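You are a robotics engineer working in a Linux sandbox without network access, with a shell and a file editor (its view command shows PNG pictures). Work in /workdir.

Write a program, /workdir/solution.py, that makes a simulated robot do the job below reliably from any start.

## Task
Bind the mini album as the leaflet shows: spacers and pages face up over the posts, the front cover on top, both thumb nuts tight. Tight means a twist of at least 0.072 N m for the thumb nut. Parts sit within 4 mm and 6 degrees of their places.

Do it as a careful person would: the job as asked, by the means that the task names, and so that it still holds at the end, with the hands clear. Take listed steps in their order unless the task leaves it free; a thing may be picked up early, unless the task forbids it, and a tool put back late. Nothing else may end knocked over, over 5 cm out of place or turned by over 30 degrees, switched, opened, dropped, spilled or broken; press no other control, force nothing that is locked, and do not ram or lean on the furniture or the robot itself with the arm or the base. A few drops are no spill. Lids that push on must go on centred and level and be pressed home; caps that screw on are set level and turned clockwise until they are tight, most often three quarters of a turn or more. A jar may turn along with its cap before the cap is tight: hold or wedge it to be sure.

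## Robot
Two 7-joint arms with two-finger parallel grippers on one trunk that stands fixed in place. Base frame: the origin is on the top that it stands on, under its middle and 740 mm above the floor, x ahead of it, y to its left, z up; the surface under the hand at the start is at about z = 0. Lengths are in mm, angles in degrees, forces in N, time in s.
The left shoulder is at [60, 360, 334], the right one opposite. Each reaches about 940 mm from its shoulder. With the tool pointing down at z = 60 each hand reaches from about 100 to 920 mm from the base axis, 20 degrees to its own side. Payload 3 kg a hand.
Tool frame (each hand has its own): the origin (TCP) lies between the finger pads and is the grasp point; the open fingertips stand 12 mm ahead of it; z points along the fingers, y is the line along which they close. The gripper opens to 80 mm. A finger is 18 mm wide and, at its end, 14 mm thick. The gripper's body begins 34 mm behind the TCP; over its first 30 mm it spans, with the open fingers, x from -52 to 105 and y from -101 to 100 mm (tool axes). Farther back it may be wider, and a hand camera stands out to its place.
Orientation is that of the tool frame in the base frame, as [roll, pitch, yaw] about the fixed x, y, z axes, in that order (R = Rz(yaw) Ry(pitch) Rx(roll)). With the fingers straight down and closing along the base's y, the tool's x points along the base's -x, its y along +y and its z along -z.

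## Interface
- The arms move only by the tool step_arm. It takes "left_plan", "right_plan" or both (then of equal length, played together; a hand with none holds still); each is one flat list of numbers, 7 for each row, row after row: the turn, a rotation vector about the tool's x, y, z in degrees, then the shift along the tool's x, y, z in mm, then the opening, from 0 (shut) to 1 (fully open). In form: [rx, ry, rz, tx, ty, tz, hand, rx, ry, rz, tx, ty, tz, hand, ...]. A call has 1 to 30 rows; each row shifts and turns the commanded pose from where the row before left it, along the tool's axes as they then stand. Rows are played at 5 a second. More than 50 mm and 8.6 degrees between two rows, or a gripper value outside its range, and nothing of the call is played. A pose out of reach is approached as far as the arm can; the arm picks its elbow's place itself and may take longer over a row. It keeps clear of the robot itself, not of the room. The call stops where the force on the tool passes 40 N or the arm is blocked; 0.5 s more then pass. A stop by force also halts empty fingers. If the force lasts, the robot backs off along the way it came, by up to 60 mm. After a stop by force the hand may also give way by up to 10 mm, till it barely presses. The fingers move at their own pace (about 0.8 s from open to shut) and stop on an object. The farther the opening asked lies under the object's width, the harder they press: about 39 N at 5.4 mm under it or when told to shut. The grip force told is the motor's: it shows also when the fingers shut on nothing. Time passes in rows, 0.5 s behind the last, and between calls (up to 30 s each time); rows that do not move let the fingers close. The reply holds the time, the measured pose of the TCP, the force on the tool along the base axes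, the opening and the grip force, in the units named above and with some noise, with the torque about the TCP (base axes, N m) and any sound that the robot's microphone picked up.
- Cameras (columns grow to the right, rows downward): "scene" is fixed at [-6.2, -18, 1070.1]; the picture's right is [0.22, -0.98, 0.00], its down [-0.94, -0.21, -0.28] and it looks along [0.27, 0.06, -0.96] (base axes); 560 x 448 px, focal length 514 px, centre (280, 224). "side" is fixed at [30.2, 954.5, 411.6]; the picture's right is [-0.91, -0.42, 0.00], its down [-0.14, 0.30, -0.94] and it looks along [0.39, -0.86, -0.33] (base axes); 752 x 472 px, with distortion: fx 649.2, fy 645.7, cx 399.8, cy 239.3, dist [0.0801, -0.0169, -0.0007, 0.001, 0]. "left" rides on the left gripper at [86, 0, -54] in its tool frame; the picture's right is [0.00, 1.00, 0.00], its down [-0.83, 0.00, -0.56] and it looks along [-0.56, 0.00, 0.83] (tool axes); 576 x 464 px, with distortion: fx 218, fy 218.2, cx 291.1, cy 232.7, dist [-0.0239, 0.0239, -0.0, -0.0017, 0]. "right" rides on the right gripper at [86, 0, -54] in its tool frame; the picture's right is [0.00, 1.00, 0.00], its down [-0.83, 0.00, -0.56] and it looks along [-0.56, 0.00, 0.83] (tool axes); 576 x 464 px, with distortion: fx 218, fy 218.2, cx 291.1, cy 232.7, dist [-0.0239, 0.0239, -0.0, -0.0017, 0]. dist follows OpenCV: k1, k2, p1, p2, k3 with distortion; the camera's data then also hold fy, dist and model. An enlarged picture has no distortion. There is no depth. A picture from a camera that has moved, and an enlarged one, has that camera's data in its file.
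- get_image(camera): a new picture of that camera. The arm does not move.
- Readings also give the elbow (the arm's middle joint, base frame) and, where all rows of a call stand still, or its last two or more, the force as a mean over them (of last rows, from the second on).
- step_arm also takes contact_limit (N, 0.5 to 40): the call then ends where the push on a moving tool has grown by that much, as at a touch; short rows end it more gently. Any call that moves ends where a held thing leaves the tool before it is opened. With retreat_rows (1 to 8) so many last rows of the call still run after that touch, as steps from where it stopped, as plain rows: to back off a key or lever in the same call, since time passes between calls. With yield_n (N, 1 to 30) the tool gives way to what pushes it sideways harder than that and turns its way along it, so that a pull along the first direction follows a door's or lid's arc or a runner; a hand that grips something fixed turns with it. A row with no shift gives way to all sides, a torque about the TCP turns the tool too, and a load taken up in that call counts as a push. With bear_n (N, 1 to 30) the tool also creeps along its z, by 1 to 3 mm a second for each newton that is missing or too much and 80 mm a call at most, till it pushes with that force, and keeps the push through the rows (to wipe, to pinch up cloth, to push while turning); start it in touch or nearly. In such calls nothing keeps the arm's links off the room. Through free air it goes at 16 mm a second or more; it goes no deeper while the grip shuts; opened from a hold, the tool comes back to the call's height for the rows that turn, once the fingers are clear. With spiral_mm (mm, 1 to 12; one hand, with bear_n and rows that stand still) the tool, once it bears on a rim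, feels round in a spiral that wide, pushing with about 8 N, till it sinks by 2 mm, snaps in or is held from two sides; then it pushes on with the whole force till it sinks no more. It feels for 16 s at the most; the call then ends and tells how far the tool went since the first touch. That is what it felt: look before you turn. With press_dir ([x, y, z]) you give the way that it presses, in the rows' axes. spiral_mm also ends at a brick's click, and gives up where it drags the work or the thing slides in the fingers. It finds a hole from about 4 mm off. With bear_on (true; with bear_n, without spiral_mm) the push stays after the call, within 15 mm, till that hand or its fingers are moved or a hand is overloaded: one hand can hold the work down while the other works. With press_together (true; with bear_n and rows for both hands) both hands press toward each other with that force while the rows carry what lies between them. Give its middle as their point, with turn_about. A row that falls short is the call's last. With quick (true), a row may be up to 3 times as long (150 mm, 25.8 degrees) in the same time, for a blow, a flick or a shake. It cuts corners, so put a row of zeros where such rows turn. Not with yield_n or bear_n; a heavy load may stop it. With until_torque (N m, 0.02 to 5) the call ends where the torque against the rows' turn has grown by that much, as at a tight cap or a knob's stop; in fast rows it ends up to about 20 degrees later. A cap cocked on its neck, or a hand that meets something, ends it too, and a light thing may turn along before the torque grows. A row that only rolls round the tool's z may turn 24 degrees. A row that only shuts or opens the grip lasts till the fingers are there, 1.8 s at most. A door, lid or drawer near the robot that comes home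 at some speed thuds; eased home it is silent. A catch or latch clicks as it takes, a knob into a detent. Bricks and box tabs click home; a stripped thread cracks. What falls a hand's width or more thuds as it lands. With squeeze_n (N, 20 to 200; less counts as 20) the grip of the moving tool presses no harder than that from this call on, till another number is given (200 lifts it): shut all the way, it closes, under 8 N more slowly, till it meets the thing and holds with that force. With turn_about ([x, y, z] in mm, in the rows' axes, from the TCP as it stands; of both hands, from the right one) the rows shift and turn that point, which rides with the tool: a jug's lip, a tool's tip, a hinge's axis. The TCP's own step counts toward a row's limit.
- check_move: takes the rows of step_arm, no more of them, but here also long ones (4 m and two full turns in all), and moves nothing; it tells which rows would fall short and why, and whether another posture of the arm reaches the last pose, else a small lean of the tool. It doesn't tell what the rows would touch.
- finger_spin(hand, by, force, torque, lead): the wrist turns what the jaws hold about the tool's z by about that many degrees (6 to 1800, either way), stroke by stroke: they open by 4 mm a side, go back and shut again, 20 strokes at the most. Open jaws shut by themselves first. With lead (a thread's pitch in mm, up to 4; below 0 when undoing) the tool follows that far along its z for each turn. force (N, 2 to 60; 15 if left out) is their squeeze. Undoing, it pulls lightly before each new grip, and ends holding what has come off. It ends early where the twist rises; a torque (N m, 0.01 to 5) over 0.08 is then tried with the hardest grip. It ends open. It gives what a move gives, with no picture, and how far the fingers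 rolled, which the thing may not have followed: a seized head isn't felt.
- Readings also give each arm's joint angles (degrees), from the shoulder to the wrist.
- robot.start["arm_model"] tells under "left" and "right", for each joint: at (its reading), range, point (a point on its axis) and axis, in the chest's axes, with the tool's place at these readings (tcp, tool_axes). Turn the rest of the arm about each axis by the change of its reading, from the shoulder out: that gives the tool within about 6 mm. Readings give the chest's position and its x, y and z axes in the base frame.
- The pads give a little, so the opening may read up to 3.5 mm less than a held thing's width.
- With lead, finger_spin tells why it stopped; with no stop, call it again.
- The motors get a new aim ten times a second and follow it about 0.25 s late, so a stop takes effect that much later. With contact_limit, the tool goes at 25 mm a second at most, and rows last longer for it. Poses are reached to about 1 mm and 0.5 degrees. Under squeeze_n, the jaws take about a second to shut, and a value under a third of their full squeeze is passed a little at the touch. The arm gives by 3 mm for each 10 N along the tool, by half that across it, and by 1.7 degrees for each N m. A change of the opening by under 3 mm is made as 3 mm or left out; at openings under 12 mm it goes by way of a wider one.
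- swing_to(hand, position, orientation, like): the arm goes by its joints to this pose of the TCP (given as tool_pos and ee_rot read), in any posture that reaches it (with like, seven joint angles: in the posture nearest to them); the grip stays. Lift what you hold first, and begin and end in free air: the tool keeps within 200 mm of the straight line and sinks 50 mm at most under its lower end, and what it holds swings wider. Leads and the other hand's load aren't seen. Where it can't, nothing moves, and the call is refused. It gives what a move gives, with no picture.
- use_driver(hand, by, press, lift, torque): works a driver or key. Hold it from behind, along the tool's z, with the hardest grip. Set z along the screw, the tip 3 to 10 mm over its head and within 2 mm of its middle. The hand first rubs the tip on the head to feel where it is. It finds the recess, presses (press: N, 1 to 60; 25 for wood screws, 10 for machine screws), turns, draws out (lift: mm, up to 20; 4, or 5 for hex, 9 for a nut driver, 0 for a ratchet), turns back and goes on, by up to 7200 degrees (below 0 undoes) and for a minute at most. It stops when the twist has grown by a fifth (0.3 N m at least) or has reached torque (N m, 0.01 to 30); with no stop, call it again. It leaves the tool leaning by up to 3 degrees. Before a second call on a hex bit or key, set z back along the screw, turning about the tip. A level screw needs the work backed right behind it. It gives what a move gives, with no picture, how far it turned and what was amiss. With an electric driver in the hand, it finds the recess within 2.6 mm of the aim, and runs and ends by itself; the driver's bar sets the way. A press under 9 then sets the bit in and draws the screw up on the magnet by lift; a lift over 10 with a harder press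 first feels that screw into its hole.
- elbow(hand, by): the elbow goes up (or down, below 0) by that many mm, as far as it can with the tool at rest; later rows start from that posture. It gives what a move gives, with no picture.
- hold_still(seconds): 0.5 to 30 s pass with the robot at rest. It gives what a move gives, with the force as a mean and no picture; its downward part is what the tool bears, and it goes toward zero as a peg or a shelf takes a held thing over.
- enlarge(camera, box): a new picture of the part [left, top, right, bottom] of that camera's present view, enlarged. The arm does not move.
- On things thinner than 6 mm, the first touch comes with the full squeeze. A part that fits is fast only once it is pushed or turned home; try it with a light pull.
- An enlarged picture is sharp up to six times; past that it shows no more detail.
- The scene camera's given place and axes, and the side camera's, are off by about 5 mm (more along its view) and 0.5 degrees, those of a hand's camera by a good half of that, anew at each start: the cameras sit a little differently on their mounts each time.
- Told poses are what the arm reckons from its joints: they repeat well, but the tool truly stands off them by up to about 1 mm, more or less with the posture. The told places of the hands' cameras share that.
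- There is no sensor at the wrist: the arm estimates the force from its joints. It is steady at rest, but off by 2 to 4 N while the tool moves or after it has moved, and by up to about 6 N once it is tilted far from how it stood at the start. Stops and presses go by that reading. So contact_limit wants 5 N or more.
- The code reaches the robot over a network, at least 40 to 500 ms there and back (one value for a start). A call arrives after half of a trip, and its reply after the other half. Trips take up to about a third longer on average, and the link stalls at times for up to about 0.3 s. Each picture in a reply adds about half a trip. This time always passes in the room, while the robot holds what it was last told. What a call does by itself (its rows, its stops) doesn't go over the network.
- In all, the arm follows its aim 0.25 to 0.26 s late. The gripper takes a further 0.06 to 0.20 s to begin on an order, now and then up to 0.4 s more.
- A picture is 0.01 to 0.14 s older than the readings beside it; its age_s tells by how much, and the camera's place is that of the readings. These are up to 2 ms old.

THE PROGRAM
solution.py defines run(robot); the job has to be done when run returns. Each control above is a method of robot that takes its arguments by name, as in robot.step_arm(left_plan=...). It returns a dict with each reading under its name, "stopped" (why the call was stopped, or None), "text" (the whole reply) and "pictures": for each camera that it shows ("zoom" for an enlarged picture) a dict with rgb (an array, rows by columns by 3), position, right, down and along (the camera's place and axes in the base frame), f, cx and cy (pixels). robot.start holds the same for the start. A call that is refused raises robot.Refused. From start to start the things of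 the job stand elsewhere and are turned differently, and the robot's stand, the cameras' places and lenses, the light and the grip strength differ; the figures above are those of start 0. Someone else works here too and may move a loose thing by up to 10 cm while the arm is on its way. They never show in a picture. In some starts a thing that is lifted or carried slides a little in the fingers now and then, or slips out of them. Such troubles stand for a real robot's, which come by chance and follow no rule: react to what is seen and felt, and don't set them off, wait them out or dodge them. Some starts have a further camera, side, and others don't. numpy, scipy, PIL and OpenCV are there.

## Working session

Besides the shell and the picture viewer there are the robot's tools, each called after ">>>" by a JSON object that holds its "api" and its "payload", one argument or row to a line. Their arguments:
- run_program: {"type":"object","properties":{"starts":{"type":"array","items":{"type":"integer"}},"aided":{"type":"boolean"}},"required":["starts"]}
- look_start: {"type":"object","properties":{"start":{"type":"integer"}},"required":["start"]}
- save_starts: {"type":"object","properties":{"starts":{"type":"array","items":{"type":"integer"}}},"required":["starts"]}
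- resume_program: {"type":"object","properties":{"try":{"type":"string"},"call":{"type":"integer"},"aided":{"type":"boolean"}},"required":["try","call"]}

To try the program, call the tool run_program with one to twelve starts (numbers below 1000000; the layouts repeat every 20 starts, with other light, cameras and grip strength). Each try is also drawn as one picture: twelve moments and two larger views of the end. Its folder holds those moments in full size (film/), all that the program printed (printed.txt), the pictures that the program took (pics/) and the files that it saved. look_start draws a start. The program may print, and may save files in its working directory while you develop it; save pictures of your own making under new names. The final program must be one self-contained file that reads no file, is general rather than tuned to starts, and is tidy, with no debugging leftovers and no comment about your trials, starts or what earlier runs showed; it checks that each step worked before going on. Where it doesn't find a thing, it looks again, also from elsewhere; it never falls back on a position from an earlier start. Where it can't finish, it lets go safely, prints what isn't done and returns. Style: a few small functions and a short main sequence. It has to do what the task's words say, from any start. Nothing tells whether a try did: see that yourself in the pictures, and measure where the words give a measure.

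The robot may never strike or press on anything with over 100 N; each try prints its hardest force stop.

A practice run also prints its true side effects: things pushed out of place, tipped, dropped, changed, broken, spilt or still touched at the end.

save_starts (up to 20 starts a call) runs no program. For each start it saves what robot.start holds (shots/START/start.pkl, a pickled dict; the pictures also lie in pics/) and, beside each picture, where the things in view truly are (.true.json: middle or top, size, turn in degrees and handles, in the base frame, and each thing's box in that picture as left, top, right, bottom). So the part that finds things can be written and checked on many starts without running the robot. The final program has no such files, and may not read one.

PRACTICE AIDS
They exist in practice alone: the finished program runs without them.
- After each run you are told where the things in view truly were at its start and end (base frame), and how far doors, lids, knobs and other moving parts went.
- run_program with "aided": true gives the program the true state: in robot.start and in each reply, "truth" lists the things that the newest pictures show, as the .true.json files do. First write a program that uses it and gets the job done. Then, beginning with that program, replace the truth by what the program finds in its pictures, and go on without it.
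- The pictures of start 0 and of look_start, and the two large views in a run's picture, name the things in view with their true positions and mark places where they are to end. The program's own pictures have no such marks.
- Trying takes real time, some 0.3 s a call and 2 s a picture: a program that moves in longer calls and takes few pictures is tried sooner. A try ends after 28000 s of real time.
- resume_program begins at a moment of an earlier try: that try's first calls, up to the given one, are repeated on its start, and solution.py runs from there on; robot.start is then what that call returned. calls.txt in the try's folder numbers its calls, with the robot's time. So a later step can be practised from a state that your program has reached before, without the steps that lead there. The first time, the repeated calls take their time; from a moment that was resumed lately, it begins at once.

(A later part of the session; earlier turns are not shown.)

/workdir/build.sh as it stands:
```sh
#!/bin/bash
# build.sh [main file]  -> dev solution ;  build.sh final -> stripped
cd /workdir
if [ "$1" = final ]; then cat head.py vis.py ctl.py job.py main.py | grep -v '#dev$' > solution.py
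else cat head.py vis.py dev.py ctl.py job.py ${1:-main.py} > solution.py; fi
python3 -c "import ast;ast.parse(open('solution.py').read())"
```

```bash
cd /workdir && sed -n 800,1160p solution.py
```

```text
                        return part
        raise Trouble(f"the {kind} part is nowhere to be seen")

    def examine(self, kind, guess, span):
        """A close look at what may be a part; a nut needs a second look from the side."""
        view = self.hover(guess, 85).look(guess, half_of(kind), 45)
        if kind != "nut":
            return locate(view, kind, guess, 30, 180, LIFTS, span, LEANS)
        self.hand.move(level(0, 60 * self.hand.side, 0, 0) @ self.hand.aim)
        return place_nut(view, self.hand.look(guess, half_of(kind), 45), guess)

    def top_page(self):
        """The uppermost page of the album, the height of its face and the stretch of it that lies open."""
        count = max(i for i, kind in enumerate(self.stack) if kind != "spacer") + 1
        open_from = -39 if count < len(self.stack) else -99
        return self.stack[count - 1], sum(THICKNESS[k] for k in self.stack[:count]), open_from

    def find_album(self):
        kind, _, open_from = self.top_page()
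        page = self.search(kind, self.album, (open_from, 99))
        self.album = level(*page[:2, 3], 0, yaw_of(page))

    def see_album(self):
        """Measures the album near where it was: by its top page, then by its posts."""
        kind, top, open_from = self.top_page()
        view = self.hand.look(raised(self.album, top), half_of(kind), 18)
        span = (open_from, 99 if kind == "front" else 20)
        page = locate(view, kind, raised(self.album, top), 20, span=span, leans=(), rise=1)
        if page is None or abs(page[2, 3] - top) > 4:
            raise AlbumLost("the album is not where it was")
        self.album = level(*page[:2, 3], np.clip(page[2, 3] - top, -1.5, 1.5), yaw_of(page))
        self.see_posts(view, self.album)
        return view

    def see_posts(self, view, album, rise=0.01):
        """Looks for the bare posts of an album with this pose; where they are, the album's pose follows them."""
        if self.nuts == len(POSTS):
            return False
        spine = album @ level(SPINE, 0, 0, 0)
        posts, agree = find_posts(view, spine, POSTS[self.nuts:], self.height + 3, rise)
        found = agree > 0.7 + 0.08 * apart(posts, spine)
        if found:
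            self.album = posts @ level(-SPINE, 0, 0, 0)
        return found

    def calibrate(self, name):
        """Finds how a hand's camera truly sits, from three views of the back cover."""
        hand, sightings, back = self.use(name), [], raised(self.album, 3)
        for turn, pitch in ((0, 30), (60, 0), (120, 0)):
            hand.travel(tool([*back[:2, 3], 80], 180 - hand.side * turn, pitch), 80)
            view = hand.look(back, half_of("back"), 15)
            back = locate(view, "back", level(*back[:2, 3], 3, yaw_of(back)), 25, lifts=(0, -7, 7))
            if back is not None:
                sightings.append((view, back))
                hand.fix, misfit = camera_fix(sightings, 3)
            if back is None or misfit > 1.2:
                hand.fix = np.eye(4)
                raise AlbumLost("the back cover is not where it was")
            back = view.told @ hand.fix @ np.linalg.inv(view.pose) @ back
        self.album = level(*back[:2, 3], 0, yaw_of(back))

    def see_held(self, kind):
        """Measures where the carried part is in the fingers; returns the picture."""
        hand = self.hand
        view = hand.look(hand.pose @ hand.held, half_of(kind), 10, between_fingers=True)
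        slip = (10, 12) if kind in SMALL else (25, 32)  # how far it may have shifted and turned
        for droop in (0, 8, -8, 16, -16) if hand.grips else ():
            guess = hand.pose @ nudge([0, 0, 0, 0, droop, 0]) @ hand.held
            part = locate(view, kind, guess, *slip, span=(-99, 20), **doubts_for(kind))
            if part is not None:
                hand.held = np.linalg.inv(hand.pose) @ part
                return view
        raise Trouble(f"the {kind} part is not seen in the fingers")

    def is_seated(self, kind):
        """Whether the part in work is seen to lie on its posts, which may have been dragged along a little."""
        view = self.see_album() if kind == "nut" else self.hand.look(self.seat(kind), half_of(kind), 22)
        seat = self.seat(kind)
        part = locate(view, kind, seat, 20, 12, **doubts_for(kind))
        if part is None:
            return False
        if kind == "nut":
            return apart(part, seat) < 5
        holes = apply(part, holes_of(kind))
        threaded = self.see_posts(view, level(*holes[:2], self.album[2, 3], yaw_of(part)) @ level(-SPINE, 0, 0, 0))
        return (threaded or apart(part, seat) < 6) and abs(holes[2] - seat[2, 3]) < (4 if kind in SMALL else 2.5)

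    # ------------------------------------------------------------ handling

    def slide_album(self):
        """Takes the album by its posts and slides it to where it is to lie, turning it between the boards."""
        def hold(album, heading):
            return album @ tool([SPINE, 0, max(16, self.height + 1.5) + TIP], heading)

        goal = self.bench
        if apart(self.album, goal) < 15 and abs(wrap(yaw_of(self.album) - yaw_of(goal))) < 12:
            return
        hand = self.use("right")
        heading = min((0, 180), key=lambda h: max(abs(hand.wrist_at(hold(T, h)) + 45) for T in (self.album, goal)))
        hand.travel(raised(hold(self.album, heading), 50), 80, width=70)
        self.see_album()
        hand.lower(hold(self.album, heading))
        hand.grip(0)
        if not 41 < hand["width"] < 57:
            raise AlbumLost("the posts are not between the fingers")
        for yaw in (yaw_of(self.album), yaw_of(goal)):
            hand.move(hold(level(*self.middle[:3, 3], yaw), heading), 15)
        hand.move(hold(goal, heading), 15)
        self.album = goal
        hand.release()
        hand.move(raised(hand.aim, 45), 20)

    def grasp(self, part, grip):
        """The tool's pose for a grip, its fingertips above whatever lies under the part, and whether anything does."""
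        over = part @ level(grip.x, grip.y, 0, grip.heading)
        swept = apply(over, [(x, side * y, 0) for x in (-8, -3, 3, 8) for side in (-1, 1)
                             for y in grip.width / 2 + np.linspace(0, grip.play / 2 + 14, 6)])
        things = [(k, T) for k, poses in self.places.items() for T in poses] + [("rail", T) for T in self.rails]
        things += [("back", raised(self.album, self.height))]
        things += [("nut" if i < self.nuts else "post", self.album @ level(SPINE, y, POST_TOP + 4, 0))
                   for i, y in enumerate(POSTS)]
        tops = [T[2, 3] for k, T in things if (abs(apply(np.linalg.inv(T), swept)[:, :2]) < half_of(k)).all(1).any()]
        room = max(2.5, over[2, 3] - max(tops, default=-9))
        pitch = np.radians(grip.pitch)
        above = TIP * np.cos(pitch) + 9 * np.sin(pitch) - min(grip.depth, room)
        return over @ tool([0, 0, above], 0, grip.pitch), room < grip.depth

    def choose(self, kind, part):
        def drawbacks(grip):
            pose, hindered = self.grasp(part, grip)
            return self.tried[grip] // 2, getattr(self, grip.hand).cramped(pose), hindered

        grips = [g for g in grips_for(kind, part, self.height) if not (g.pitch and by_leaflet(part, 50))]
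        for spare in (6, 0):
            for grip in sorted(grips, key=drawbacks):
                if self.use(grip.hand).reaches(self.grasp(part, grip)[0], CLEAR, spare):
                    return grip
        raise Trouble(f"no hand reaches the {kind} part")

    def pick(self, kind):
        """Lifts the next part of a kind; from then on it no longer has a known place. Returns the grip."""
        place = self.places[kind].pop(0)
        grip = self.choose(kind, place)
        hand = self.hand
        hand.travel(raised(self.grasp(place, grip)[0], 45), CLEAR, width=grip.width + grip.play)
        part = locate(hand.look(place, half_of(kind), 18), kind, place, 20, 180, **doubts_for(kind))
        if part is None or abs(wrap(yaw_of(part) - yaw_of(place))) > 30:
            raise Trouble(f"the {kind} part is not where it was")
        goal = self.grasp(part, grip)[0]
        if grip.play < 10:
            hand.approach(raised(goal, 8))
        hand.lower(goal)
        if abs(part[2, 3] - rest_height(kind)) < 2.5 and not self.tried:
            self.rails += rails_under(kind, part)
        hand.grip(0)
        self.tried[grip] += 1
        if abs(hand["width"] - grip.width + 1) > 2.5:
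            self.tried[grip] += 1
            raise Trouble(f"the fingers missed the {kind} part")
        held = np.linalg.inv(hand.pose) @ part
        hand.held = frame([0, -apply(held, [grip.x, grip.y, 0])[1], 0]) @ held
        hand.move(raised(hand.aim, 40), 15)
        return grip

    def lay_down(self):
        hand = self.hand
        rest = next((T for T in self.rests if hand.reaches(T @ np.linalg.inv(hand.held), CLEAR)), self.rests[0])
        goal = rest @ np.linalg.inv(hand.held)
        hand.travel(raised(goal, 25), CLEAR)
        hand.lower(goal)
        hand.release()
        self.places[self.kind].insert(0, rest)
        hand.move(raised(hand.aim, 45), 20)

    def tip_over(self, nut):
        """Takes a fallen nut across its axis and lets it topple onto the cover, a quarter turn on from how it lay."""
        hand, lines = self.use("right"), heading_of(nut)
        headings = sorted((lines, lines + 180), key=lambda h: abs(wrap(h - 135)))
        grips = [tool([*nut[:2, 3], TIP - 2], h) for h in headings]
        grip = next((T for T in grips if hand.reaches(T, CLEAR)), grips[0])
        hand.travel(raised(grip, max(0, nut[2, 3]) + 25), CLEAR, width=33)
        hand.touch(grip)
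        hand.move(raised(hand.aim, 2))
        hand.grip(0)
        if not 10 < hand["width"] < 18:
            raise Trouble("the fingers missed the fallen nut")
        down = tool(apply(self.album, [32, -8, self.height + 10]), 135, 60)
        hand.travel(raised(down, 25), CLEAR + 15)
        hand.touch(down)
        hand.release()
        hand.move(raised(hand.aim, 45), 10)

    def recover(self, kind, lost_at):
        """Finds a lost part; a nut is turned over till it stands the right way up."""
        for _ in range(ATTEMPTS):
            part = self.search(kind, lost_at)
            if kind != "nut" or tilt_of(part) < 45:
                return part
            self.tip_over(part)
            lost_at = self.hand.aim
        raise Trouble("the nut does not stay upright")

    def gauge_nut(self):
        """Stands the carried nut on the cover for a moment, which tells how deep it sits in the fingers."""
        hand, stand = self.hand, self.album @ level(SPINE + 25, POSTS[self.nuts] / 2, self.height + NUT_HEIGHT, 0)
        goal = frame(stand[:3, 3] - (hand.aim @ hand.held)[:3, 3]) @ hand.aim
        hand.move(raised(goal, 12), 20)
        if hand.touch(raised(goal, -8)):
            raise Trouble("the nut is not felt in the fingers")
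        nut = hand.pose @ hand.held
        hand.held = np.linalg.inv(hand.pose) @ raised(nut, stand[2, 3] - nut[2, 3])
        hand.move(raised(hand.aim, 18), 20)

    def line_up(self, kind):
        """Brings the carried part just over the tips of its posts."""
        hand = self.hand

        def over(underside):
            return self.seat(kind, underside) @ np.linalg.inv(hand.held)

        if kind in SMALL:
            turn = wrap(180 - heading_of(over(None)))
            hand.held = hand.held @ level(0, 0, 0, -turn if kind == "nut" else 180 * round(turn / 180))
        above = over(max(POST_TOP + 20, self.height + (30 if kind == "nut" else 55)))
        back = 55 if kind in SMALL else 54 - np.linalg.inv(hand.held)[0, 3]
        hand.travel(frame(-back * level(0, 0, 0, heading_of(above))[:3, 0]) @ above, 65)
        self.see_album()
        if kind == "nut":
            self.gauge_nut()
        hand.move(over(POST_TOP + 15), 20)
        view = self.see_held(kind)
        if kind not in SMALL:
            self.see_posts(view, self.album, 2)
        hand.approach(over(POST_TOP + 1.5), apply(hand.held, holes_of(kind)))

    def underside(self, kind, pose):
        """The height over the table of the carried part's underside at its holes, for a pose of the tool."""
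        return apply(pose @ self.hand.held, holes_of(kind))[2] - THICKNESS[kind] - self.album[2, 3]

    def thread(self, kind):
        """Lowers the carried layer over the posts as far as the fingers allow."""
        hand = self.hand
        tips = -apply(np.linalg.inv(hand.held), [[-9, 0, TIP], [9, 0, TIP]])[:, 2].min() - THICKNESS[kind]
        end = self.height + max(0.5, tips + (1.2 if kind == "spacer" else -1.8))
        free = hand.touch(raised(hand.aim, end - self.underside(kind, hand.pose)))
        lowest = self.underside(kind, hand.pose)
        for _ in range(3):
            if lowest < THREAD_END - (1.3 if free else 3.5):
                break
            lowest, free = self.underside(kind, hand.feel_in()), True
        if lowest > POST_TOP - 3:
            raise Trouble(f"the {kind} part does not go onto the posts")
        if self.underside(kind, hand.pose) < end - 0.5:
            hand.move(raised(hand.aim, end - self.underside(kind, hand.pose)))

    def set_nut(self):
        """Lowers the carried nut till it rests on its post's thread."""
        hand = self.hand
        hand.touch(raised(hand.aim, self.height - 4 - self.underside("nut", hand.pose)))
        lowest = self.underside("nut", hand.pose)
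        for _ in range(2):
            if lowest > (NUT_START + POST_TOP) / 2:
                lowest = self.underside("nut", hand.feel_in())
        if not NUT_START - 2.5 < lowest < POST_TOP - 1.2:
            raise Trouble("the nut does not go onto its post")

    def bring(self, kind, count):
        """One attempt to get a part onto the posts; `count` parts of its kind lay loose before the first."""
        if len(self.places[kind]) < max(count, 1):
            lost_at = self.hand.aim
            self.hover(self.seat(kind), 80)
            if self.is_seated(kind):
                return
            self.places[kind].insert(0, self.recover(kind, lost_at))
            self.rests = self.rests or self.places[kind][:1]
        self.slide_album()
        grip = self.pick(kind)
        if kind not in SMALL and (grip.pitch > SLANT or grip.x > 20):
            self.see_held(kind)
            self.lay_down()
            self.pick(kind)
        self.line_up(kind)
        if kind == "nut":
            self.set_nut()
        else:
            self.thread(kind)
        self.hand.release()
        self.hand.move(raised(self.hand.aim, 55), 20)
        self.hand.grip(76)
        if not self.is_seated(kind):
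            raise Trouble(f"the {kind} part is not seated")

    def add(self, kind):
        self.kind, home = kind, self.places[kind][:1]
        self.rests, self.tried = home if kind in SMALL else self.vacant + home, Counter()
        self.persist(self.bring, kind, len(self.places[kind]))
        if kind == "nut":
            self.nuts += 1
        else:
            self.stack.append(kind)
            self.vacant = self.vacant if kind == "spacer" else self.vacant + home

    def find_wedge(self):
        """Chooses a place for the album along the right board's side, where it cannot turn clockwise."""
        side = find_board(self.overview("right", -100)[0], level(335, -50, BOARD, 0))
        if side is None:
            raise Trouble("the side of the board is not seen")
        self.bench = side @ level(0, HALF_WIDTH + 5, -BOARD, 0)

    def gap_under_nut(self, view, post):
        """How high a nut stands over the cover, from where the line of sight to it passes its post."""
        seat = self.album @ level(SPINE, post, self.height + NUT_HEIGHT, 0)
        nut = locate(view, "nut", raised(seat, 2), 10, **doubts_for("nut"))
        if nut is None:
            raise AlbumLost("the nut is not seen on its post")
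        return crossing(*apply(seat, [[0, 0, 0], [0, 0, 1]]), view.eye, nut[:3, 3])[2] - seat[2, 3]

    def tighten(self, post):
        """Screws a nut down till it is seen to sit on the cover and a further try hardly turns it."""
        def hold():
            return self.album @ tool([SPINE, post, self.height + TIP + 5.5], 195 if post in self.snug else 330)

        for _ in range(8):
            self.slide_album()
            hand = self.use("right")
            hand.travel(raised(hold(), 40), 85, width=76)
            gap = self.gap_under_nut(self.see_album(), post)
            hand.grip(30, squeeze=200)
            hand.lower(hold())
            rolled, tight = hand.spin(TWIST, PITCH)
            hand.move(raised(hand.aim, 40), 20)
            if tight and post in self.snug and rolled < 60 and gap < 2:
                return
            self.snug = self.snug | {post} if tight else self.snug - {post}
        raise Trouble("the nut does not get tight")


def run(robot):
    job = Job(robot)
    try:
        job.persist(job.survey)
        for name in ("left", "right"):
            job.persist(job.calibrate, name)
        for kind in LAYERS:
            job.add(kind)
        job.persist(job.find_wedge)
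        for post in POSTS:
            job.add("nut")
            job.persist(job.tighten, post)
        job.persist(job.tighten, POSTS[0])
        print("The album is bound.")
    except Trouble as trouble:
        missing = ", ".join(PARTS[len(job.stack) + job.nuts:]) or "nothing"
        print(f"Not done: {trouble}. Not on the posts: {missing}. The nuts are not both tight.")
    finally:
        job.clear_hands()
```

```bash
cd /workdir && cp solution.py final_056.py && md5sum solution.py
```

```text
e0e46e27272cbae00639e84ef214e48e  solution.py
```

>>> {"api": "run_program", "payload": {
  "starts": [30001,31003,32005,33006,34007,35008,36009,37013,38014,39015,40018,41019],
  "aided": false
}}

```text
start 30001: the program ran to its end; ended at 1187 s after 399 calls; force stops 0; side effects: none; picture: runs/056_start30001/film.png
truly, at the start (base frame, mm): album back cover middle [387.0, 151.0, 18.0], turned -127.0 degrees; spacer strip middle [246.0, -79.0, 16.0], turned -91.0 degrees; pink album page middle [368.0, 350.0, 17.0], turned -87.0 degrees; spacer strip middle [245.0, -129.0, 16.0], turned -91.0 degrees; yellow album page middle [345.0, -144.0, 17.0], turned -91.0 degrees; spacer strip middle [244.0, -179.0, 16.0], turned -91.0 degrees; green album page middle [464.0, 430.0, 17.0], turned -87.0 degrees; spacer strip middle [244.0, -229.0, 16.0], turned -91.0 degrees; blue album page middle [266.0, 389.0, 17.0], turned -87.0 degrees; spacer strip middle [243.0, -279.0, 16.0], turned -91.0 degrees; album front cover middle [445.0, -162.0, 16.0], turned -91.0 degrees; thumb nut middle [343.0, -270.0, 12.0], turned 89.0 degrees; thumb nut middle [386.0, -255.0, 12.0], turned -131.0 degrees; mini album leaflet middle [649.0, 94.0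, 133.0], turned -91.0 degrees; mini album parts board middle [344.0, -190.0, 7.0], turned -91.0 degrees; mini album parts board middle [365.0, 399.0, 7.0], turned -87.0 degrees
truly, at the end (base frame, mm): album back cover middle [330.0, -17.0, 18.0], turned 2.0 degrees; spacer strip middle [282.0, -18.0, 4.0], turned 1.0 degrees; pink album page middle [335.0, -17.0, 8.0], turned 2.0 degrees; spacer strip middle [282.0, -19.0, 9.0], turned 1.0 degrees; yellow album page middle [335.0, -17.0, 13.0], turned 1.0 degrees; spacer strip middle [282.0, -18.0, 14.0], turned 1.0 degrees; green album page middle [335.0, -17.0, 18.0], turned 1.0 degrees; spacer strip middle [281.0, -19.0, 19.0], turned 2.0 degrees; blue album page middle [334.0, -17.0, 23.0], turned 2.0 degrees; spacer strip middle [281.0, -18.0, 24.0], turned 1.0 degrees; album front cover middle [330.0, -17.0, 27.0], turned 2.0 degrees; thumb nut middle [282.0, -38.0, 34.0], turned 60.0 degrees; thumb nut middle [281.0, 2.0, 34.0], turned -162.0 degrees; mini album parts board middle [365.0, 399.0, 7.0], turned -87.0 degrees; mini album parts board middle [344.0, -191.0, 7.0], turned -91.0 degrees
The album is bound.

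start 31003: the program ran to its end; ended at 1335 s after 414 calls; force stops 0; side effects: none; picture: runs/056_start31003/film.png
truly, at the start (base frame, mm): album back cover middle [351.0, 61.0, 18.0], turned 68.0 degrees; spacer strip middle [263.0, -129.0, 16.0], turned -87.0 degrees; pink album page middle [324.0, 266.0, 17.0], turned -79.0 degrees; spacer strip middle [266.0, -179.0, 16.0], turned -87.0 degrees; yellow album page middle [366.0, -188.0, 17.0], turned -87.0 degrees; spacer strip middle [268.0, -229.0, 16.0], turned -87.0 degrees; green album page middle [408.0, 359.0, 17.0], turned -79.0 degrees; spacer strip middle [270.0, -279.0, 16.0], turned -87.0 degrees; blue album page middle [217.0, 292.0, 17.0], turned -79.0 degrees; spacer strip middle [272.0, -329.0, 16.0], turned -87.0 degrees; album front cover middle [467.0, -200.0, 16.0], turned -87.0 degrees; thumb nut middle [372.0, -314.0, 12.0], turned 93.0 degrees; thumb nut middle [444.0, -326.0, 12.0], turned 1.0 degrees; mini album leaflet middle [642.0, 41.0, 133.0], turned -89.0 degrees; mini album parts board middle [368.0, -234.0, 7.0], turned -87.0 degrees; mini album parts board middle [315.0, 315.0, 7.0], turned -79.0 degrees
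truly, at the end (base frame, mm): album back cover middle [342.0, -64.0, 18.0], turned 5.0 degrees; spacer strip middle [293.0, -69.0, 4.0], turned 5.0 degrees; pink album page middle [346.0, -64.0, 8.0], turned 5.0 degrees; spacer strip middle [293.0, -69.0, 9.0], turned 5.0 degrees; yellow album page middle [346.0, -64.0, 13.0], turned 5.0 degrees; spacer strip middle [293.0, -69.0, 14.0], turned 5.0 degrees; green album page middle [346.0, -65.0, 18.0], turned 5.0 degrees; spacer strip middle [293.0, -69.0, 19.0], turned 5.0 degrees; blue album page middle [346.0, -64.0, 23.0], turned 5.0 degrees; spacer strip middle [293.0, -69.0, 24.0], turned 5.0 degrees; album front cover middle [342.0, -65.0, 27.0], turned 5.0 degrees; thumb nut middle [292.0, -49.0, 34.0], turned 57.0 degrees; thumb nut middle [295.0, -89.0, 34.0], turned -34.0 degrees; mini album parts board middle [368.0, -237.0, 7.0], turned -87.0 degrees; mini album parts board middle [315.0, 315.0, 7.0], turned -79.0 degrees
The album is bound.

start 32005: the program ran to its end; ended at 1231 s after 429 calls; force stops 0; side effects: none; picture: runs/056_start32005/film.png
truly, at the start (base frame, mm): album back cover middle [332.0, 113.0, 18.0], turned 77.0 degrees; spacer strip middle [189.0, -83.0, 16.0], turned -89.0 degrees; pink album page middle [306.0, 357.0, 17.0], turned -94.0 degrees; spacer strip middle [191.0, -133.0, 16.0], turned -89.0 degrees; yellow album page middle [291.0, -145.0, 17.0], turned -89.0 degrees; spacer strip middle [192.0, -183.0, 16.0], turned -89.0 degrees; green album page middle [410.0, 425.0, 17.0], turned -94.0 degrees; spacer strip middle [193.0, -233.0, 16.0], turned -89.0 degrees; blue album page middle [209.0, 408.0, 17.0], turned -94.0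 degrees; spacer strip middle [194.0, -283.0, 16.0], turned -89.0 degrees; album front cover middle [391.0, -158.0, 16.0], turned -89.0 degrees; thumb nut middle [294.0, -271.0, 12.0], turned 91.0 degrees; thumb nut middle [371.0, -284.0, 12.0], turned -79.0 degrees; mini album leaflet middle [591.0, 93.0, 133.0], turned -89.0 degrees; mini album parts board middle [292.0, -191.0, 7.0], turned -89.0 degrees; mini album parts board middle [309.0, 406.0, 7.0], turned -94.0 degrees
truly, at the end (base frame, mm): album back cover middle [332.0, -21.0, 18.0], turned 3.0 degrees; spacer strip middle [283.0, -24.0, 4.0], turned 3.0 degrees; pink album page middle [336.0, -20.0, 8.0], turned 4.0 degrees; spacer strip middle [283.0, -24.0, 9.0], turned 2.0 degrees; yellow album page middle [336.0, -21.0, 13.0], turned 2.0 degrees; spacer strip middle [283.0, -24.0, 14.0], turned 2.0 degrees; green album page middle [336.0, -22.0, 18.0], turned 2.0 degrees; spacer strip middle [283.0, -24.0, 19.0], turned 2.0 degrees; blue album page middle [336.0, -22.0, 23.0], turned 2.0 degrees; spacer strip middle [283.0, -24.0, 24.0], turned 2.0 degrees; album front cover middle [332.0, -22.0, 27.0], turned 2.0 degrees; thumb nut middle [282.0, -4.0, 34.0], turned 70.0 degrees; thumb nut middle [284.0, -44.0, 34.0], turned -104.0 degrees; mini album parts board middle [309.0, 406.0, 7.0], turned -94.0 degrees
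The album is bound.

start 33006: the program ran to its end; ended at 1271 s after 436 calls; force stops 0; side effects: none; picture: runs/056_start33006/film.png
truly, at the start (base frame, mm): album back cover middle [293.0, 118.0, 18.0], turned 3.0 degrees; spacer strip middle [218.0, -45.0, 16.0], turned -100.0 degrees; pink album page middle [312.0, 429.0, 17.0], turned -87.0 degrees; spacer strip middle [210.0, -95.0, 16.0], turned -100.0 degrees; yellow album page middle [306.0, -125.0, 17.0], turned -100.0 degrees; spacer strip middle [201.0, -144.0, 16.0], turned -100.0 degrees; green album page middle [409.0, 509.0, 17.0], turned -87.0 degrees; spacer strip middle [193.0, -193.0, 16.0], turned -100.0 degrees; blue album page middle [210.0, 469.0, 17.0], turned -87.0 degrees; spacer strip middle [184.0, -243.0, 16.0], turned -100.0 degrees; album front cover middle [402.0, -158.0, 16.0], turned -100.0 degrees; thumb nut middle [304.0, -256.0, 12.0], turned 66.0 degrees; thumb nut middle [344.0, -260.0, 12.0], turned 80.0 degrees; mini album leaflet middle [585.0, 210.0, 133.0], turned -89.0 degrees; mini album parts board middle [310.0, 478.0, 7.0], turned -87.0 degrees
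truly, at the end (base frame, mm): album back cover middle [342.0, -6.0, 18.0], turned -7.0 degrees; spacer strip middle [293.0, 0.0, 4.0], turned -7.0 degrees; pink album page middle [345.0, -6.0, 8.0], turned -7.0 degrees; spacer strip middle [293.0, 0.0, 9.0], turned -8.0 degrees; yellow album page middle [345.0, -8.0, 13.0], turned -8.0 degrees; spacer strip middle [293.0, 0.0, 14.0], turned -8.0 degrees; green album page middle [345.0, -8.0, 18.0], turned -8.0 degrees; spacer strip middle [293.0, 0.0, 19.0], turned -8.0 degrees; blue album page middle [345.0, -7.0, 23.0], turned -7.0 degrees; spacer strip middle [293.0, 0.0, 24.0], turned -7.0 degrees; album front cover middle [341.0, -7.0, 27.0], turned -8.0 degrees; thumb nut middle [295.0, 20.0, 34.0], turned 38.0 degrees; thumb nut middle [290.0, -20.0, 34.0], turned 47.0 degrees; mini album leaflet middle [585.0, 210.0, 133.0], turned -89.0 degrees; mini album parts board middle [310.0, 478.0, 7.0], turned -87.0 degrees
The album is bound.

start 34007: the program ran to its end; ended at 1154 s after 432 calls; force stops 0; side effects: none; picture: runs/056_start34007/film.png
truly, at the start (base frame, mm): album back cover middle [345.0, 187.0, 18.0], turned -154.0 degrees; spacer strip middle [218.0, -28.0, 16.0], turned -92.0 degrees; pink album page middle [350.0, 413.0, 17.0], turned -97.0 degrees; spacer strip middle [216.0, -78.0, 16.0], turned -92.0 degrees; yellow album page middle [316.0, -96.0, 17.0], turned -92.0 degrees; spacer strip middle [214.0, -128.0, 16.0], turned -92.0 degrees; green album page middle [459.0, 475.0, 17.0], turned -97.0 degrees; spacer strip middle [212.0, -178.0, 16.0], turned -92.0 degrees; blue album page middle [257.0, 470.0, 17.0], turned -97.0 degrees; spacer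 strip middle [210.0, -228.0, 16.0], turned -92.0 degrees; album front cover middle [415.0, -116.0, 16.0], turned -92.0 degrees; thumb nut middle [311.0, -222.0, 12.0], turned 88.0 degrees; thumb nut middle [376.0, -215.0, 12.0], turned 27.0 degrees; mini album leaflet middle [593.0, 76.0, 133.0], turned -90.0 degrees; mini album parts board middle [356.0, 461.0, 7.0], turned -97.0 degrees; mini album parts board middle [314.0, -142.0, 7.0], turned -92.0 degrees
truly, at the end (base frame, mm): album back cover middle [338.0, 31.0, 18.0], turned -3.0 degrees; spacer strip middle [290.0, 33.0, 4.0], turned -3.0 degrees; pink album page middle [343.0, 31.0, 8.0], turned -3.0 degrees; spacer strip middle [290.0, 33.0, 9.0], turned -3.0 degrees; yellow album page middle [343.0, 30.0, 13.0], turned -3.0 degrees; spacer strip middle [290.0, 33.0, 14.0], turned -3.0 degrees; green album page middle [343.0, 30.0, 18.0], turned -3.0 degrees; spacer strip middle [290.0, 33.0, 19.0], turned -3.0 degrees; blue album page middle [342.0, 30.0, 23.0], turned -3.0 degrees; spacer strip middle [290.0, 33.0, 24.0], turned -3.0 degrees; album front cover middle [338.0, 30.0, 27.0], turned -3.0 degrees; thumb nut middle [288.0, 13.0, 34.0], turned 52.0 degrees; thumb nut middle [291.0, 53.0, 34.0], turned 1.0 degrees; mini album parts board middle [356.0, 461.0, 7.0], turned -97.0 degrees
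Trying again: the nut part is not where it was.
The album is bound.

start 35008: the program ran to its end; ended at 1246 s after 420 calls; force stops 0; side effects: none; picture: runs/056_start35008/film.png
truly, at the start (base frame, mm): album back cover middle [297.0, 144.0, 18.0], turned -123.0 degrees; spacer strip middle [194.0, -80.0, 16.0], turned -92.0 degrees; pink album page middle [309.0, 339.0, 17.0], turned -91.0 degrees; spacer strip middle [192.0, -130.0, 16.0], turned -92.0 degrees; yellow album page middle [292.0, -147.0, 17.0], turned -92.0 degrees; spacer strip middle [191.0, -180.0, 16.0], turned -92.0 degrees; green album page middle [410.0, 412.0, 17.0], turned -91.0 degrees; spacer strip middle [189.0, -230.0, 16.0], turned -92.0 degrees; blue album page middle [209.0, 386.0, 17.0], turned -91.0 degrees; spacer strip middle [188.0, -280.0, 16.0], turned -92.0 degrees; album front cover middle [391.0, -166.0, 16.0], turned -92.0 degrees; thumb nut middle [288.0, -273.0, 12.0], turned 88.0 degrees; thumb nut middle [348.0, -275.0, 12.0], turned 88.0 degrees; mini album leaflet middle [583.0, 115.0, 133.0], turned -91.0 degrees; mini album parts board middle [291.0, -193.0, 7.0], turned -92.0 degrees; mini album parts board middle [309.0, 388.0, 7.0], turned -91.0 degrees
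truly, at the end (base frame, mm): album back cover middle [333.0, -23.0, 18.0], turned 2.0 degrees; spacer strip middle [284.0, -25.0, 4.0], turned 2.0 degrees; pink album page middle [337.0, -23.0, 8.0], turned 2.0 degrees; spacer strip middle [284.0, -24.0, 9.0], turned 2.0 degrees; yellow album page middle [337.0, -23.0, 13.0], turned 1.0 degrees; spacer strip middle [284.0, -24.0, 14.0], turned 1.0 degrees; green album page middle [337.0, -22.0, 18.0], turned 2.0 degrees; spacer strip middle [284.0, -24.0, 19.0], turned 2.0 degrees; blue album page middle [336.0, -24.0, 23.0], turned 1.0 degrees; spacer strip middle [283.0, -25.0, 24.0], turned 1.0 degrees; album front cover middle [332.0, -23.0, 27.0], turned 2.0 degrees; thumb nut middle [283.0, -4.0, 34.0], turned 67.0 degrees; thumb nut middle [284.0, -44.0, 34.0], turned 62.0 degrees; mini album parts board middle [309.0, 388.0, 7.0], turned -91.0 degrees
The album is bound.

start 36009: the program ran to its end; ended at 1133 s after 412 calls; force stops 0; side effects: none; picture: runs/056_start36009/film.png
truly, at the start (base frame, mm): album back cover middle [388.0, 68.0, 18.0], turned 44.0 degrees; spacer strip middle [230.0, -82.0, 16.0], turned -93.0 degrees; pink album page middle [311.0, 297.0, 17.0], turned -91.0 degrees; spacer strip middle [227.0, -132.0, 16.0], turned -93.0 degrees; yellow album page middle [326.0, -152.0, 17.0], turned -93.0 degrees; spacer strip middle [224.0, -182.0, 16.0], turned -93.0 degrees; green album page middle [412.0, 371.0, 17.0], turned -91.0 degrees; spacer strip middle [221.0, -232.0, 16.0], turned -93.0 degrees; blue album page middle [212.0, 344.0, 17.0], turned -91.0 degrees; spacer strip middle [218.0, -282.0, 16.0], turned -93.0 degrees; album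 front cover middle [425.0, -173.0, 16.0], turned -93.0 degrees; thumb nut middle [319.0, -277.0, 12.0], turned 87.0 degrees; thumb nut middle [379.0, -281.0, 12.0], turned 87.0 degrees; mini album leaflet middle [643.0, 27.0, 133.0], turned -88.0 degrees; mini album parts board middle [323.0, -198.0, 7.0], turned -93.0 degrees; mini album parts board middle [312.0, 346.0, 7.0], turned -91.0 degrees
truly, at the end (base frame, mm): album back cover middle [334.0, -25.0, 18.0], turned -4.0 degrees; spacer strip middle [285.0, -21.0, 4.0], turned -5.0 degrees; pink album page middle [338.0, -26.0, 8.0], turned -5.0 degrees; spacer strip middle [285.0, -21.0, 9.0], turned -5.0 degrees; yellow album page middle [337.0, -25.0, 13.0], turned -4.0 degrees; spacer strip middle [285.0, -21.0, 14.0], turned -5.0 degrees; green album page middle [337.0, -25.0, 18.0], turned -5.0 degrees; spacer strip middle [285.0, -21.0, 19.0], turned -5.0 degrees; blue album page middle [337.0, -26.0, 23.0], turned -5.0 degrees; spacer strip middle [285.0, -21.0, 24.0], turned -4.0 degrees; album front cover middle [333.0, -25.0, 27.0], turned -4.0 degrees; thumb nut middle [286.0, -1.0, 34.0], turned 48.0 degrees; thumb nut middle [283.0, -41.0, 34.0], turned 49.0 degrees; mini album parts board middle [312.0, 346.0, 7.0], turned -91.0 degrees; mini album parts board middle [324.0, -199.0, 7.0], turned -94.0 degrees
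truly, parts that move: carton right front ear turns from 90 (shut) to 0 (open) degrees: -0 at the start, -0 to -0 on the way, -0 at the end; carton front wall turns from 90 (shut) to 0 (open) degrees: 0 at the start, 0 to 0 on the way, 0 at the end; carton left front ear turns from 90 (shut) to 0 (open) degrees: -0 at the start, -0 to -0 on the way, -0 at the end
The album is bound.

start 37013: the program ran to its end; ended at 1146 s after 448 calls; force stops 0; side effects: none; picture: runs/056_start37013/film.png
truly, at the start (base frame, mm): album back cover middle [406.0, 167.0, 18.0], turned 141.0 degrees; spacer strip middle [210.0, -58.0, 16.0], turned -85.0 degrees; pink album page middle [373.0, 402.0, 17.0], turned -90.0 degrees; spacer strip middle [214.0, -108.0, 16.0], turned -85.0 degrees; yellow album page middle [315.0, -114.0, 17.0], turned -85.0 degrees; spacer strip middle [218.0, -158.0, 16.0], turned -85.0 degrees; green album page middle [473.0, 477.0, 17.0], turned -90.0 degrees; spacer strip middle [223.0, -208.0, 16.0], turned -85.0 degrees; blue album page middle [273.0, 447.0, 17.0], turned -90.0 degrees; spacer strip middle [227.0, -258.0, 16.0], turned -85.0 degrees; album front cover middle [416.0, -121.0, 16.0], turned -85.0 degrees; thumb nut middle [326.0, -239.0, 12.0], turned 95.0 degrees; thumb nut middle [385.0, -234.0, 12.0], turned 95.0 degrees; mini album leaflet middle [643.0, 150.0, 133.0], turned -90.0 degrees; mini album parts board middle [373.0, 451.0, 7.0], turned -90.0 degrees; mini album parts board middle [319.0, -160.0, 7.0], turned -85.0 degrees
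truly, at the end (base frame, mm): album back cover middle [336.0, 11.0, 18.0], turned 8.0 degrees; spacer strip middle [287.0, 3.0, 4.0], turned 9.0 degrees; pink album page middle [339.0, 11.0, 8.0], turned 8.0 degrees; spacer strip middle [287.0, 3.0, 9.0], turned 8.0 degrees; yellow album page middle [339.0, 11.0, 13.0], turned 8.0 degrees; spacer strip middle [287.0, 3.0, 14.0], turned 8.0 degrees; green album page middle [340.0, 11.0, 18.0], turned 9.0 degrees; spacer strip middle [287.0, 3.0, 19.0], turned 9.0 degrees; blue album page middle [339.0, 10.0, 23.0], turned 8.0 degrees; spacer strip middle [287.0, 3.0, 24.0], turned 8.0 degrees; album front cover middle [335.0, 10.0, 27.0], turned 8.0 degrees; thumb nut middle [290.0, -16.0, 34.0], turned 72.0 degrees; thumb nut middle [284.0, 23.0, 34.0], turned 74.0 degrees; mini album parts board middle [373.0, 451.0, 7.0], turned -90.0 degrees
Trying again: the album is not where it was.
The album is bound.

start 38014: the program ran to its end; ended at 1089 s after 411 calls; force stops 0; side effects: none; picture: runs/056_start38014/film.png
truly, at the start (base frame, mm): album back cover middle [400.0, 5.0, 18.0], turned 108.0 degrees; spacer strip middle [237.0, -173.0, 16.0], turned -85.0 degrees; pink album page middle [312.0, 231.0, 17.0], turned -101.0 degrees; spacer strip middle [241.0, -223.0, 16.0], turned -85.0 degrees; yellow album page middle [342.0, -228.0, 17.0], turned -85.0 degrees; spacer strip middle [246.0, -273.0, 16.0], turned -85.0 degrees; green album page middle [424.0, 285.0, 17.0], turned -101.0 degrees; spacer strip middle [250.0, -322.0, 16.0], turned -85.0 degrees; blue album page middle [222.0, 294.0, 17.0], turned -101.0 degrees; spacer strip middle [255.0, -372.0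, 16.0], turned -85.0 degrees; album front cover middle [443.0, -235.0, 16.0], turned -85.0 degrees; thumb nut middle [340.0, -372.0, 12.0], turned 137.0 degrees; thumb nut middle [398.0, -367.0, 12.0], turned 163.0 degrees; mini album leaflet middle [637.0, 8.0, 133.0], turned -87.0 degrees; mini album parts board middle [346.0, -274.0, 7.0], turned -85.0 degrees
truly, at the end (base frame, mm): album back cover middle [341.0, -98.0, 18.0], turned 5.0 degrees; spacer strip middle [292.0, -102.0, 4.0], turned 5.0 degrees; pink album page middle [345.0, -98.0, 8.0], turned 4.0 degrees; spacer strip middle [292.0, -102.0, 9.0], turned 4.0 degrees; yellow album page middle [345.0, -98.0, 13.0], turned 4.0 degrees; spacer strip middle [293.0, -102.0, 14.0], turned 4.0 degrees; green album page middle [345.0, -98.0, 18.0], turned 4.0 degrees; spacer strip middle [292.0, -102.0, 19.0], turned 4.0 degrees; blue album page middle [345.0, -98.0, 23.0], turned 4.0 degrees; spacer strip middle [292.0, -102.0, 24.0], turned 4.0 degrees; album front cover middle [341.0, -99.0, 27.0], turned 4.0 degrees; thumb nut middle [294.0, -122.0, 34.0], turned 111.0 degrees; thumb nut middle [291.0, -82.0, 34.0], turned 139.0 degrees; mini album parts board middle [346.0, -274.0, 7.0], turned -85.0 degrees
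The album is bound.

start 39015: the program ran to its end; ended at 4134 s after 1947 calls; force stops 2, the hardest at 40 N; side effects: none; picture: runs/056_start39015/film.png
truly, at the start (base frame, mm): album back cover middle [389.0, 122.0, 18.0], turned -159.0 degrees; spacer strip middle [236.0, -51.0, 16.0], turned -97.0 degrees; pink album page middle [310.0, 323.0, 17.0], turned -91.0 degrees; spacer strip middle [229.0, -101.0, 16.0], turned -97.0 degrees; yellow album page middle [327.0, -127.0, 17.0], turned -97.0 degrees; spacer strip middle [223.0, -150.0, 16.0], turned -97.0 degrees; green album page middle [411.0, 396.0, 17.0], turned -91.0 degrees; spacer strip middle [216.0, -200.0, 16.0], turned -97.0 degrees; blue album page middle [211.0, 371.0, 17.0], turned -91.0 degrees; spacer strip middle [210.0, -249.0, 16.0], turned -97.0 degrees; album front cover middle [424.0, -156.0, 16.0], turned -97.0 degrees; thumb nut middle [311.0, -252.0, 12.0], turned 83.0 degrees; thumb nut middle [377.0, -247.0, 12.0], turned -148.0 degrees; mini album leaflet middle [626.0, 127.0, 133.0], turned -87.0 degrees; mini album parts board middle [321.0, -173.0, 7.0], turned -97.0 degrees; mini album parts board middle [311.0, 372.0, 7.0], turned -91.0 degrees
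truly, at the end (base frame, mm): album back cover middle [343.0, 7.0, 18.0], turned -8.0 degrees; spacer strip middle [294.0, 14.0, 4.0], turned -8.0 degrees; pink album page middle [347.0, 7.0, 8.0], turned -7.0 degrees; spacer strip middle [294.0, 14.0, 9.0], turned -8.0 degrees; yellow album page middle [347.0, 6.0, 13.0], turned -8.0 degrees; spacer strip middle [294.0, 14.0, 14.0], turned -8.0 degrees; green album page middle [347.0, 7.0, 18.0], turned -8.0 degrees; spacer strip middle [295.0, 14.0, 19.0], turned -8.0 degrees; blue album page middle [347.0, 7.0, 23.0], turned -8.0 degrees; spacer strip middle [295.0, 14.0, 24.0], turned -8.0 degrees; album front cover middle [343.0, 8.0, 27.0], turned -8.0 degrees; thumb nut middle [292.0, -6.0, 34.0], turned 68.0 degrees; thumb nut middle [297.0, 34.0, 34.0], turned -174.0 degrees; mini album parts board middle [311.0, 372.0, 7.0], turned -91.0 degrees
Trying again: the left hand was stopped: stopped in row 4 (left hand): the held thing left the tool; the commanded pose is now the measured one.
Trying again: the nut part is not where it was.
Trying again: the right hand was stopped: stopped in row 6 (right hand): the held thing left the tool; the commanded pose is now the measured one.
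Trying again: the nut does not stay upright.
Trying again: the nut does not stay upright.
Trying again: the nut does not stay upright.
Trying again: the nut does not stay upright.
Trying again: the nut does not stay upright.
Trying again: the nut does not stay upright.
The album is bound.

start 40018: the program ran to its end; ended at 1130 s after 418 calls; force stops 0; side effects: none; picture: runs/056_start40018/film.png
truly, at the start (base frame, mm): album back cover middle [364.0, 25.0, 18.0], turned -158.0 degrees; spacer strip middle [275.0, -143.0, 16.0], turned -90.0 degrees; pink album page middle [334.0, 252.0, 17.0], turned -83.0 degrees; spacer strip middle [275.0, -193.0, 16.0], turned -90.0 degrees; yellow album page middle [375.0, -207.0, 17.0], turned -90.0 degrees; spacer strip middle [275.0, -243.0, 16.0], turned -90.0 degrees; green album page middle [424.0, 338.0, 17.0], turned -83.0 degrees; spacer strip middle [276.0, -293.0, 16.0], turned -90.0 degrees; blue album page middle [229.0, 284.0, 17.0], turned -83.0 degrees; spacer strip middle [276.0, -343.0, 16.0], turned -90.0 degrees; album front cover middle [475.0, -222.0, 16.0], turned -90.0 degrees; thumb nut middle [385.0, -350.0, 12.0], turned 34.0 degrees; thumb nut middle [436.0, -333.0, 12.0], turned 90.0 degrees; mini album leaflet middle [638.0, 50.0, 133.0], turned -90.0 degrees; mini album parts board middle [375.0, -253.0, 7.0], turned -90.0 degrees
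truly, at the end (base frame, mm): album back cover middle [338.0, -79.0, 18.0], turned 1.0 degrees; spacer strip middle [290.0, -79.0, 4.0], turned 1.0 degrees; pink album page middle [343.0, -78.0, 8.0], turned 1.0 degrees; spacer strip middle [290.0, -80.0, 9.0], turned 1.0 degrees; yellow album page middle [343.0, -78.0, 13.0], turned 1.0 degrees; spacer strip middle [290.0, -80.0, 14.0], turned 1.0 degrees; green album page middle [343.0, -79.0, 18.0], turned 1.0 degrees; spacer strip middle [290.0, -80.0, 19.0], turned 1.0 degrees; blue album page middle [343.0, -79.0, 23.0], turned 1.0 degrees; spacer strip middle [290.0, -80.0, 24.0], turned 1.0 degrees; album front cover middle [338.0, -79.0, 27.0], turned 1.0 degrees; thumb nut middle [290.0, -100.0, 34.0], turned -6.0 degrees; thumb nut middle [289.0, -60.0, 34.0], turned 51.0 degrees; mini album parts board middle [376.0, -254.0, 7.0], turned -90.0 degrees; mini album parts board middle [328.0, 300.0, 7.0], turned -83.0 degrees
The album is bound.

start 41019: the program ran to its end; ended at 1246 s after 398 calls; force stops 0; side effects: none; picture: runs/056_start41019/film.png
truly, at the start (base frame, mm): album back cover middle [345.0, 13.0, 18.0], turned -152.0 degrees; spacer strip middle [266.0, -107.0, 16.0], turned -96.0 degrees; pink album page middle [366.0, 279.0, 17.0], turned -89.0 degrees; spacer strip middle [261.0, -157.0, 16.0], turned -96.0 degrees; yellow album page middle [359.0, -181.0, 17.0], turned -96.0 degrees; spacer strip middle [256.0, -206.0, 16.0], turned -96.0 degrees; green album page middle [465.0, 356.0, 17.0], turned -89.0 degrees; spacer strip middle [251.0, -256.0, 16.0], turned -96.0 degrees; blue album page middle [266.0, 322.0, 17.0], turned -89.0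 degrees; spacer strip middle [246.0, -306.0, 16.0], turned -96.0 degrees; album front cover middle [457.0, -207.0, 16.0], turned -96.0 degrees; thumb nut middle [352.0, -277.0, 12.0], turned 2.0 degrees; thumb nut middle [391.0, -293.0, 12.0], turned -126.0 degrees; mini album leaflet middle [636.0, 99.0, 133.0], turned -88.0 degrees; mini album parts board middle [354.0, -227.0, 7.0], turned -96.0 degrees
truly, at the end (base frame, mm): album back cover middle [339.0, -49.0, 18.0], turned -6.0 degrees; spacer strip middle [291.0, -45.0, 4.0], turned -6.0 degrees; pink album page middle [343.0, -49.0, 8.0], turned -6.0 degrees; spacer strip middle [291.0, -45.0, 9.0], turned -6.0 degrees; yellow album page middle [343.0, -50.0, 13.0], turned -7.0 degrees; spacer strip middle [290.0, -44.0, 14.0], turned -6.0 degrees; green album page middle [343.0, -50.0, 18.0], turned -6.0 degrees; spacer strip middle [290.0, -44.0, 19.0], turned -6.0 degrees; blue album page middle [343.0, -50.0, 23.0], turned -6.0 degrees; spacer strip middle [290.0, -45.0, 24.0], turned -6.0 degrees; album front cover middle [339.0, -49.0, 27.0], turned -6.0 degrees; thumb nut middle [292.0, -24.0, 34.0], turned -23.0 degrees; thumb nut middle [288.0, -64.0, 34.0], turned -145.0 degrees; mini album parts board middle [354.0, -227.0, 7.0], turned -96.0 degrees; mini album parts board middle [366.0, 328.0, 7.0], turned -89.0 degrees
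The album is bound.
```

```bash
cd /workdir && ls runs/056_start39015 runs/056_start39015/pics | head -30; ls runs/056_start39015/pics | wc -l; head -5 runs/056_start39015/calls.txt; grep -n 'left the tool\|force' runs/056_start39015/calls.txt | cut -c1-250 | head -20; cat mont.py; cat mkres.py
```

```text
runs/056_start39015:
calls.txt
film
film.png
pics
printed.txt
solution.py

runs/056_start39015/pics:
000_left.json
000_left.png
000_right.json
000_right.png
000_scene.json
000_scene.png
000_side.json
000_side.png
009_zoom.json
009_zoom.png
016_zoom.json
016_zoom.png
022_zoom.json
022_zoom.png
024_zoom.json
024_zoom.png
027_zoom.json
027_zoom.png
034_zoom.json
034_zoom.png
036_zoom.json
772
1 2.5 s step_arm
2 4.7 s step_arm
3 6.3 s step_arm
4 9.1 s step_arm
5 10.5 s swing_to
import cv2,numpy as np,sys
# mont.py out h ncol files...
out,h,nc=sys.argv[1],int(sys.argv[2]),int(sys.argv[3])
ims=[]
for f in sys.argv[4:]:
    i=cv2.imread(f if f.endswith(('.png','.jpg')) else f+'.png')
    i=cv2.resize(i,(int(i.shape[1]*h/i.shape[0]),h),interpolation=cv2.INTER_AREA if h<i.shape[0] else cv2.INTER_CUBIC)
    cv2.putText(i,f.split('/')[-1][:-4] if f.endswith('.png') else f.split('/')[-1],(4,14),0,0.5,(0,255,255),1); ims.append(i)
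R=[np.hstack(ims[k:k+nc]) for k in range(0,len(ims),nc)]
W=max(r.shape[1] for r in R)
cv2.imwrite('/workdir/v/'+out+'.png',np.vstack([np.pad(r,((0,0),(0,W-r.shape[1]),(0,0))) for r in R]))
#!/usr/bin/env python3
# mkres.py run call body.py : builds solution.py whose run() restores the Job and calls go(job) of body.py
import sys,os
blob=open('runs/%s/state_%03d.pkl'%(sys.argv[1],int(sys.argv[2])),'rb').read().hex()
open('_res.py','w').write('\n\n'+open(sys.argv[3]).read()+'\n\nBLOB=%r\ndef run(robot):\n    go(restore(robot, BLOB))\n'%blob)
os.system('./build.sh _res.py')
```

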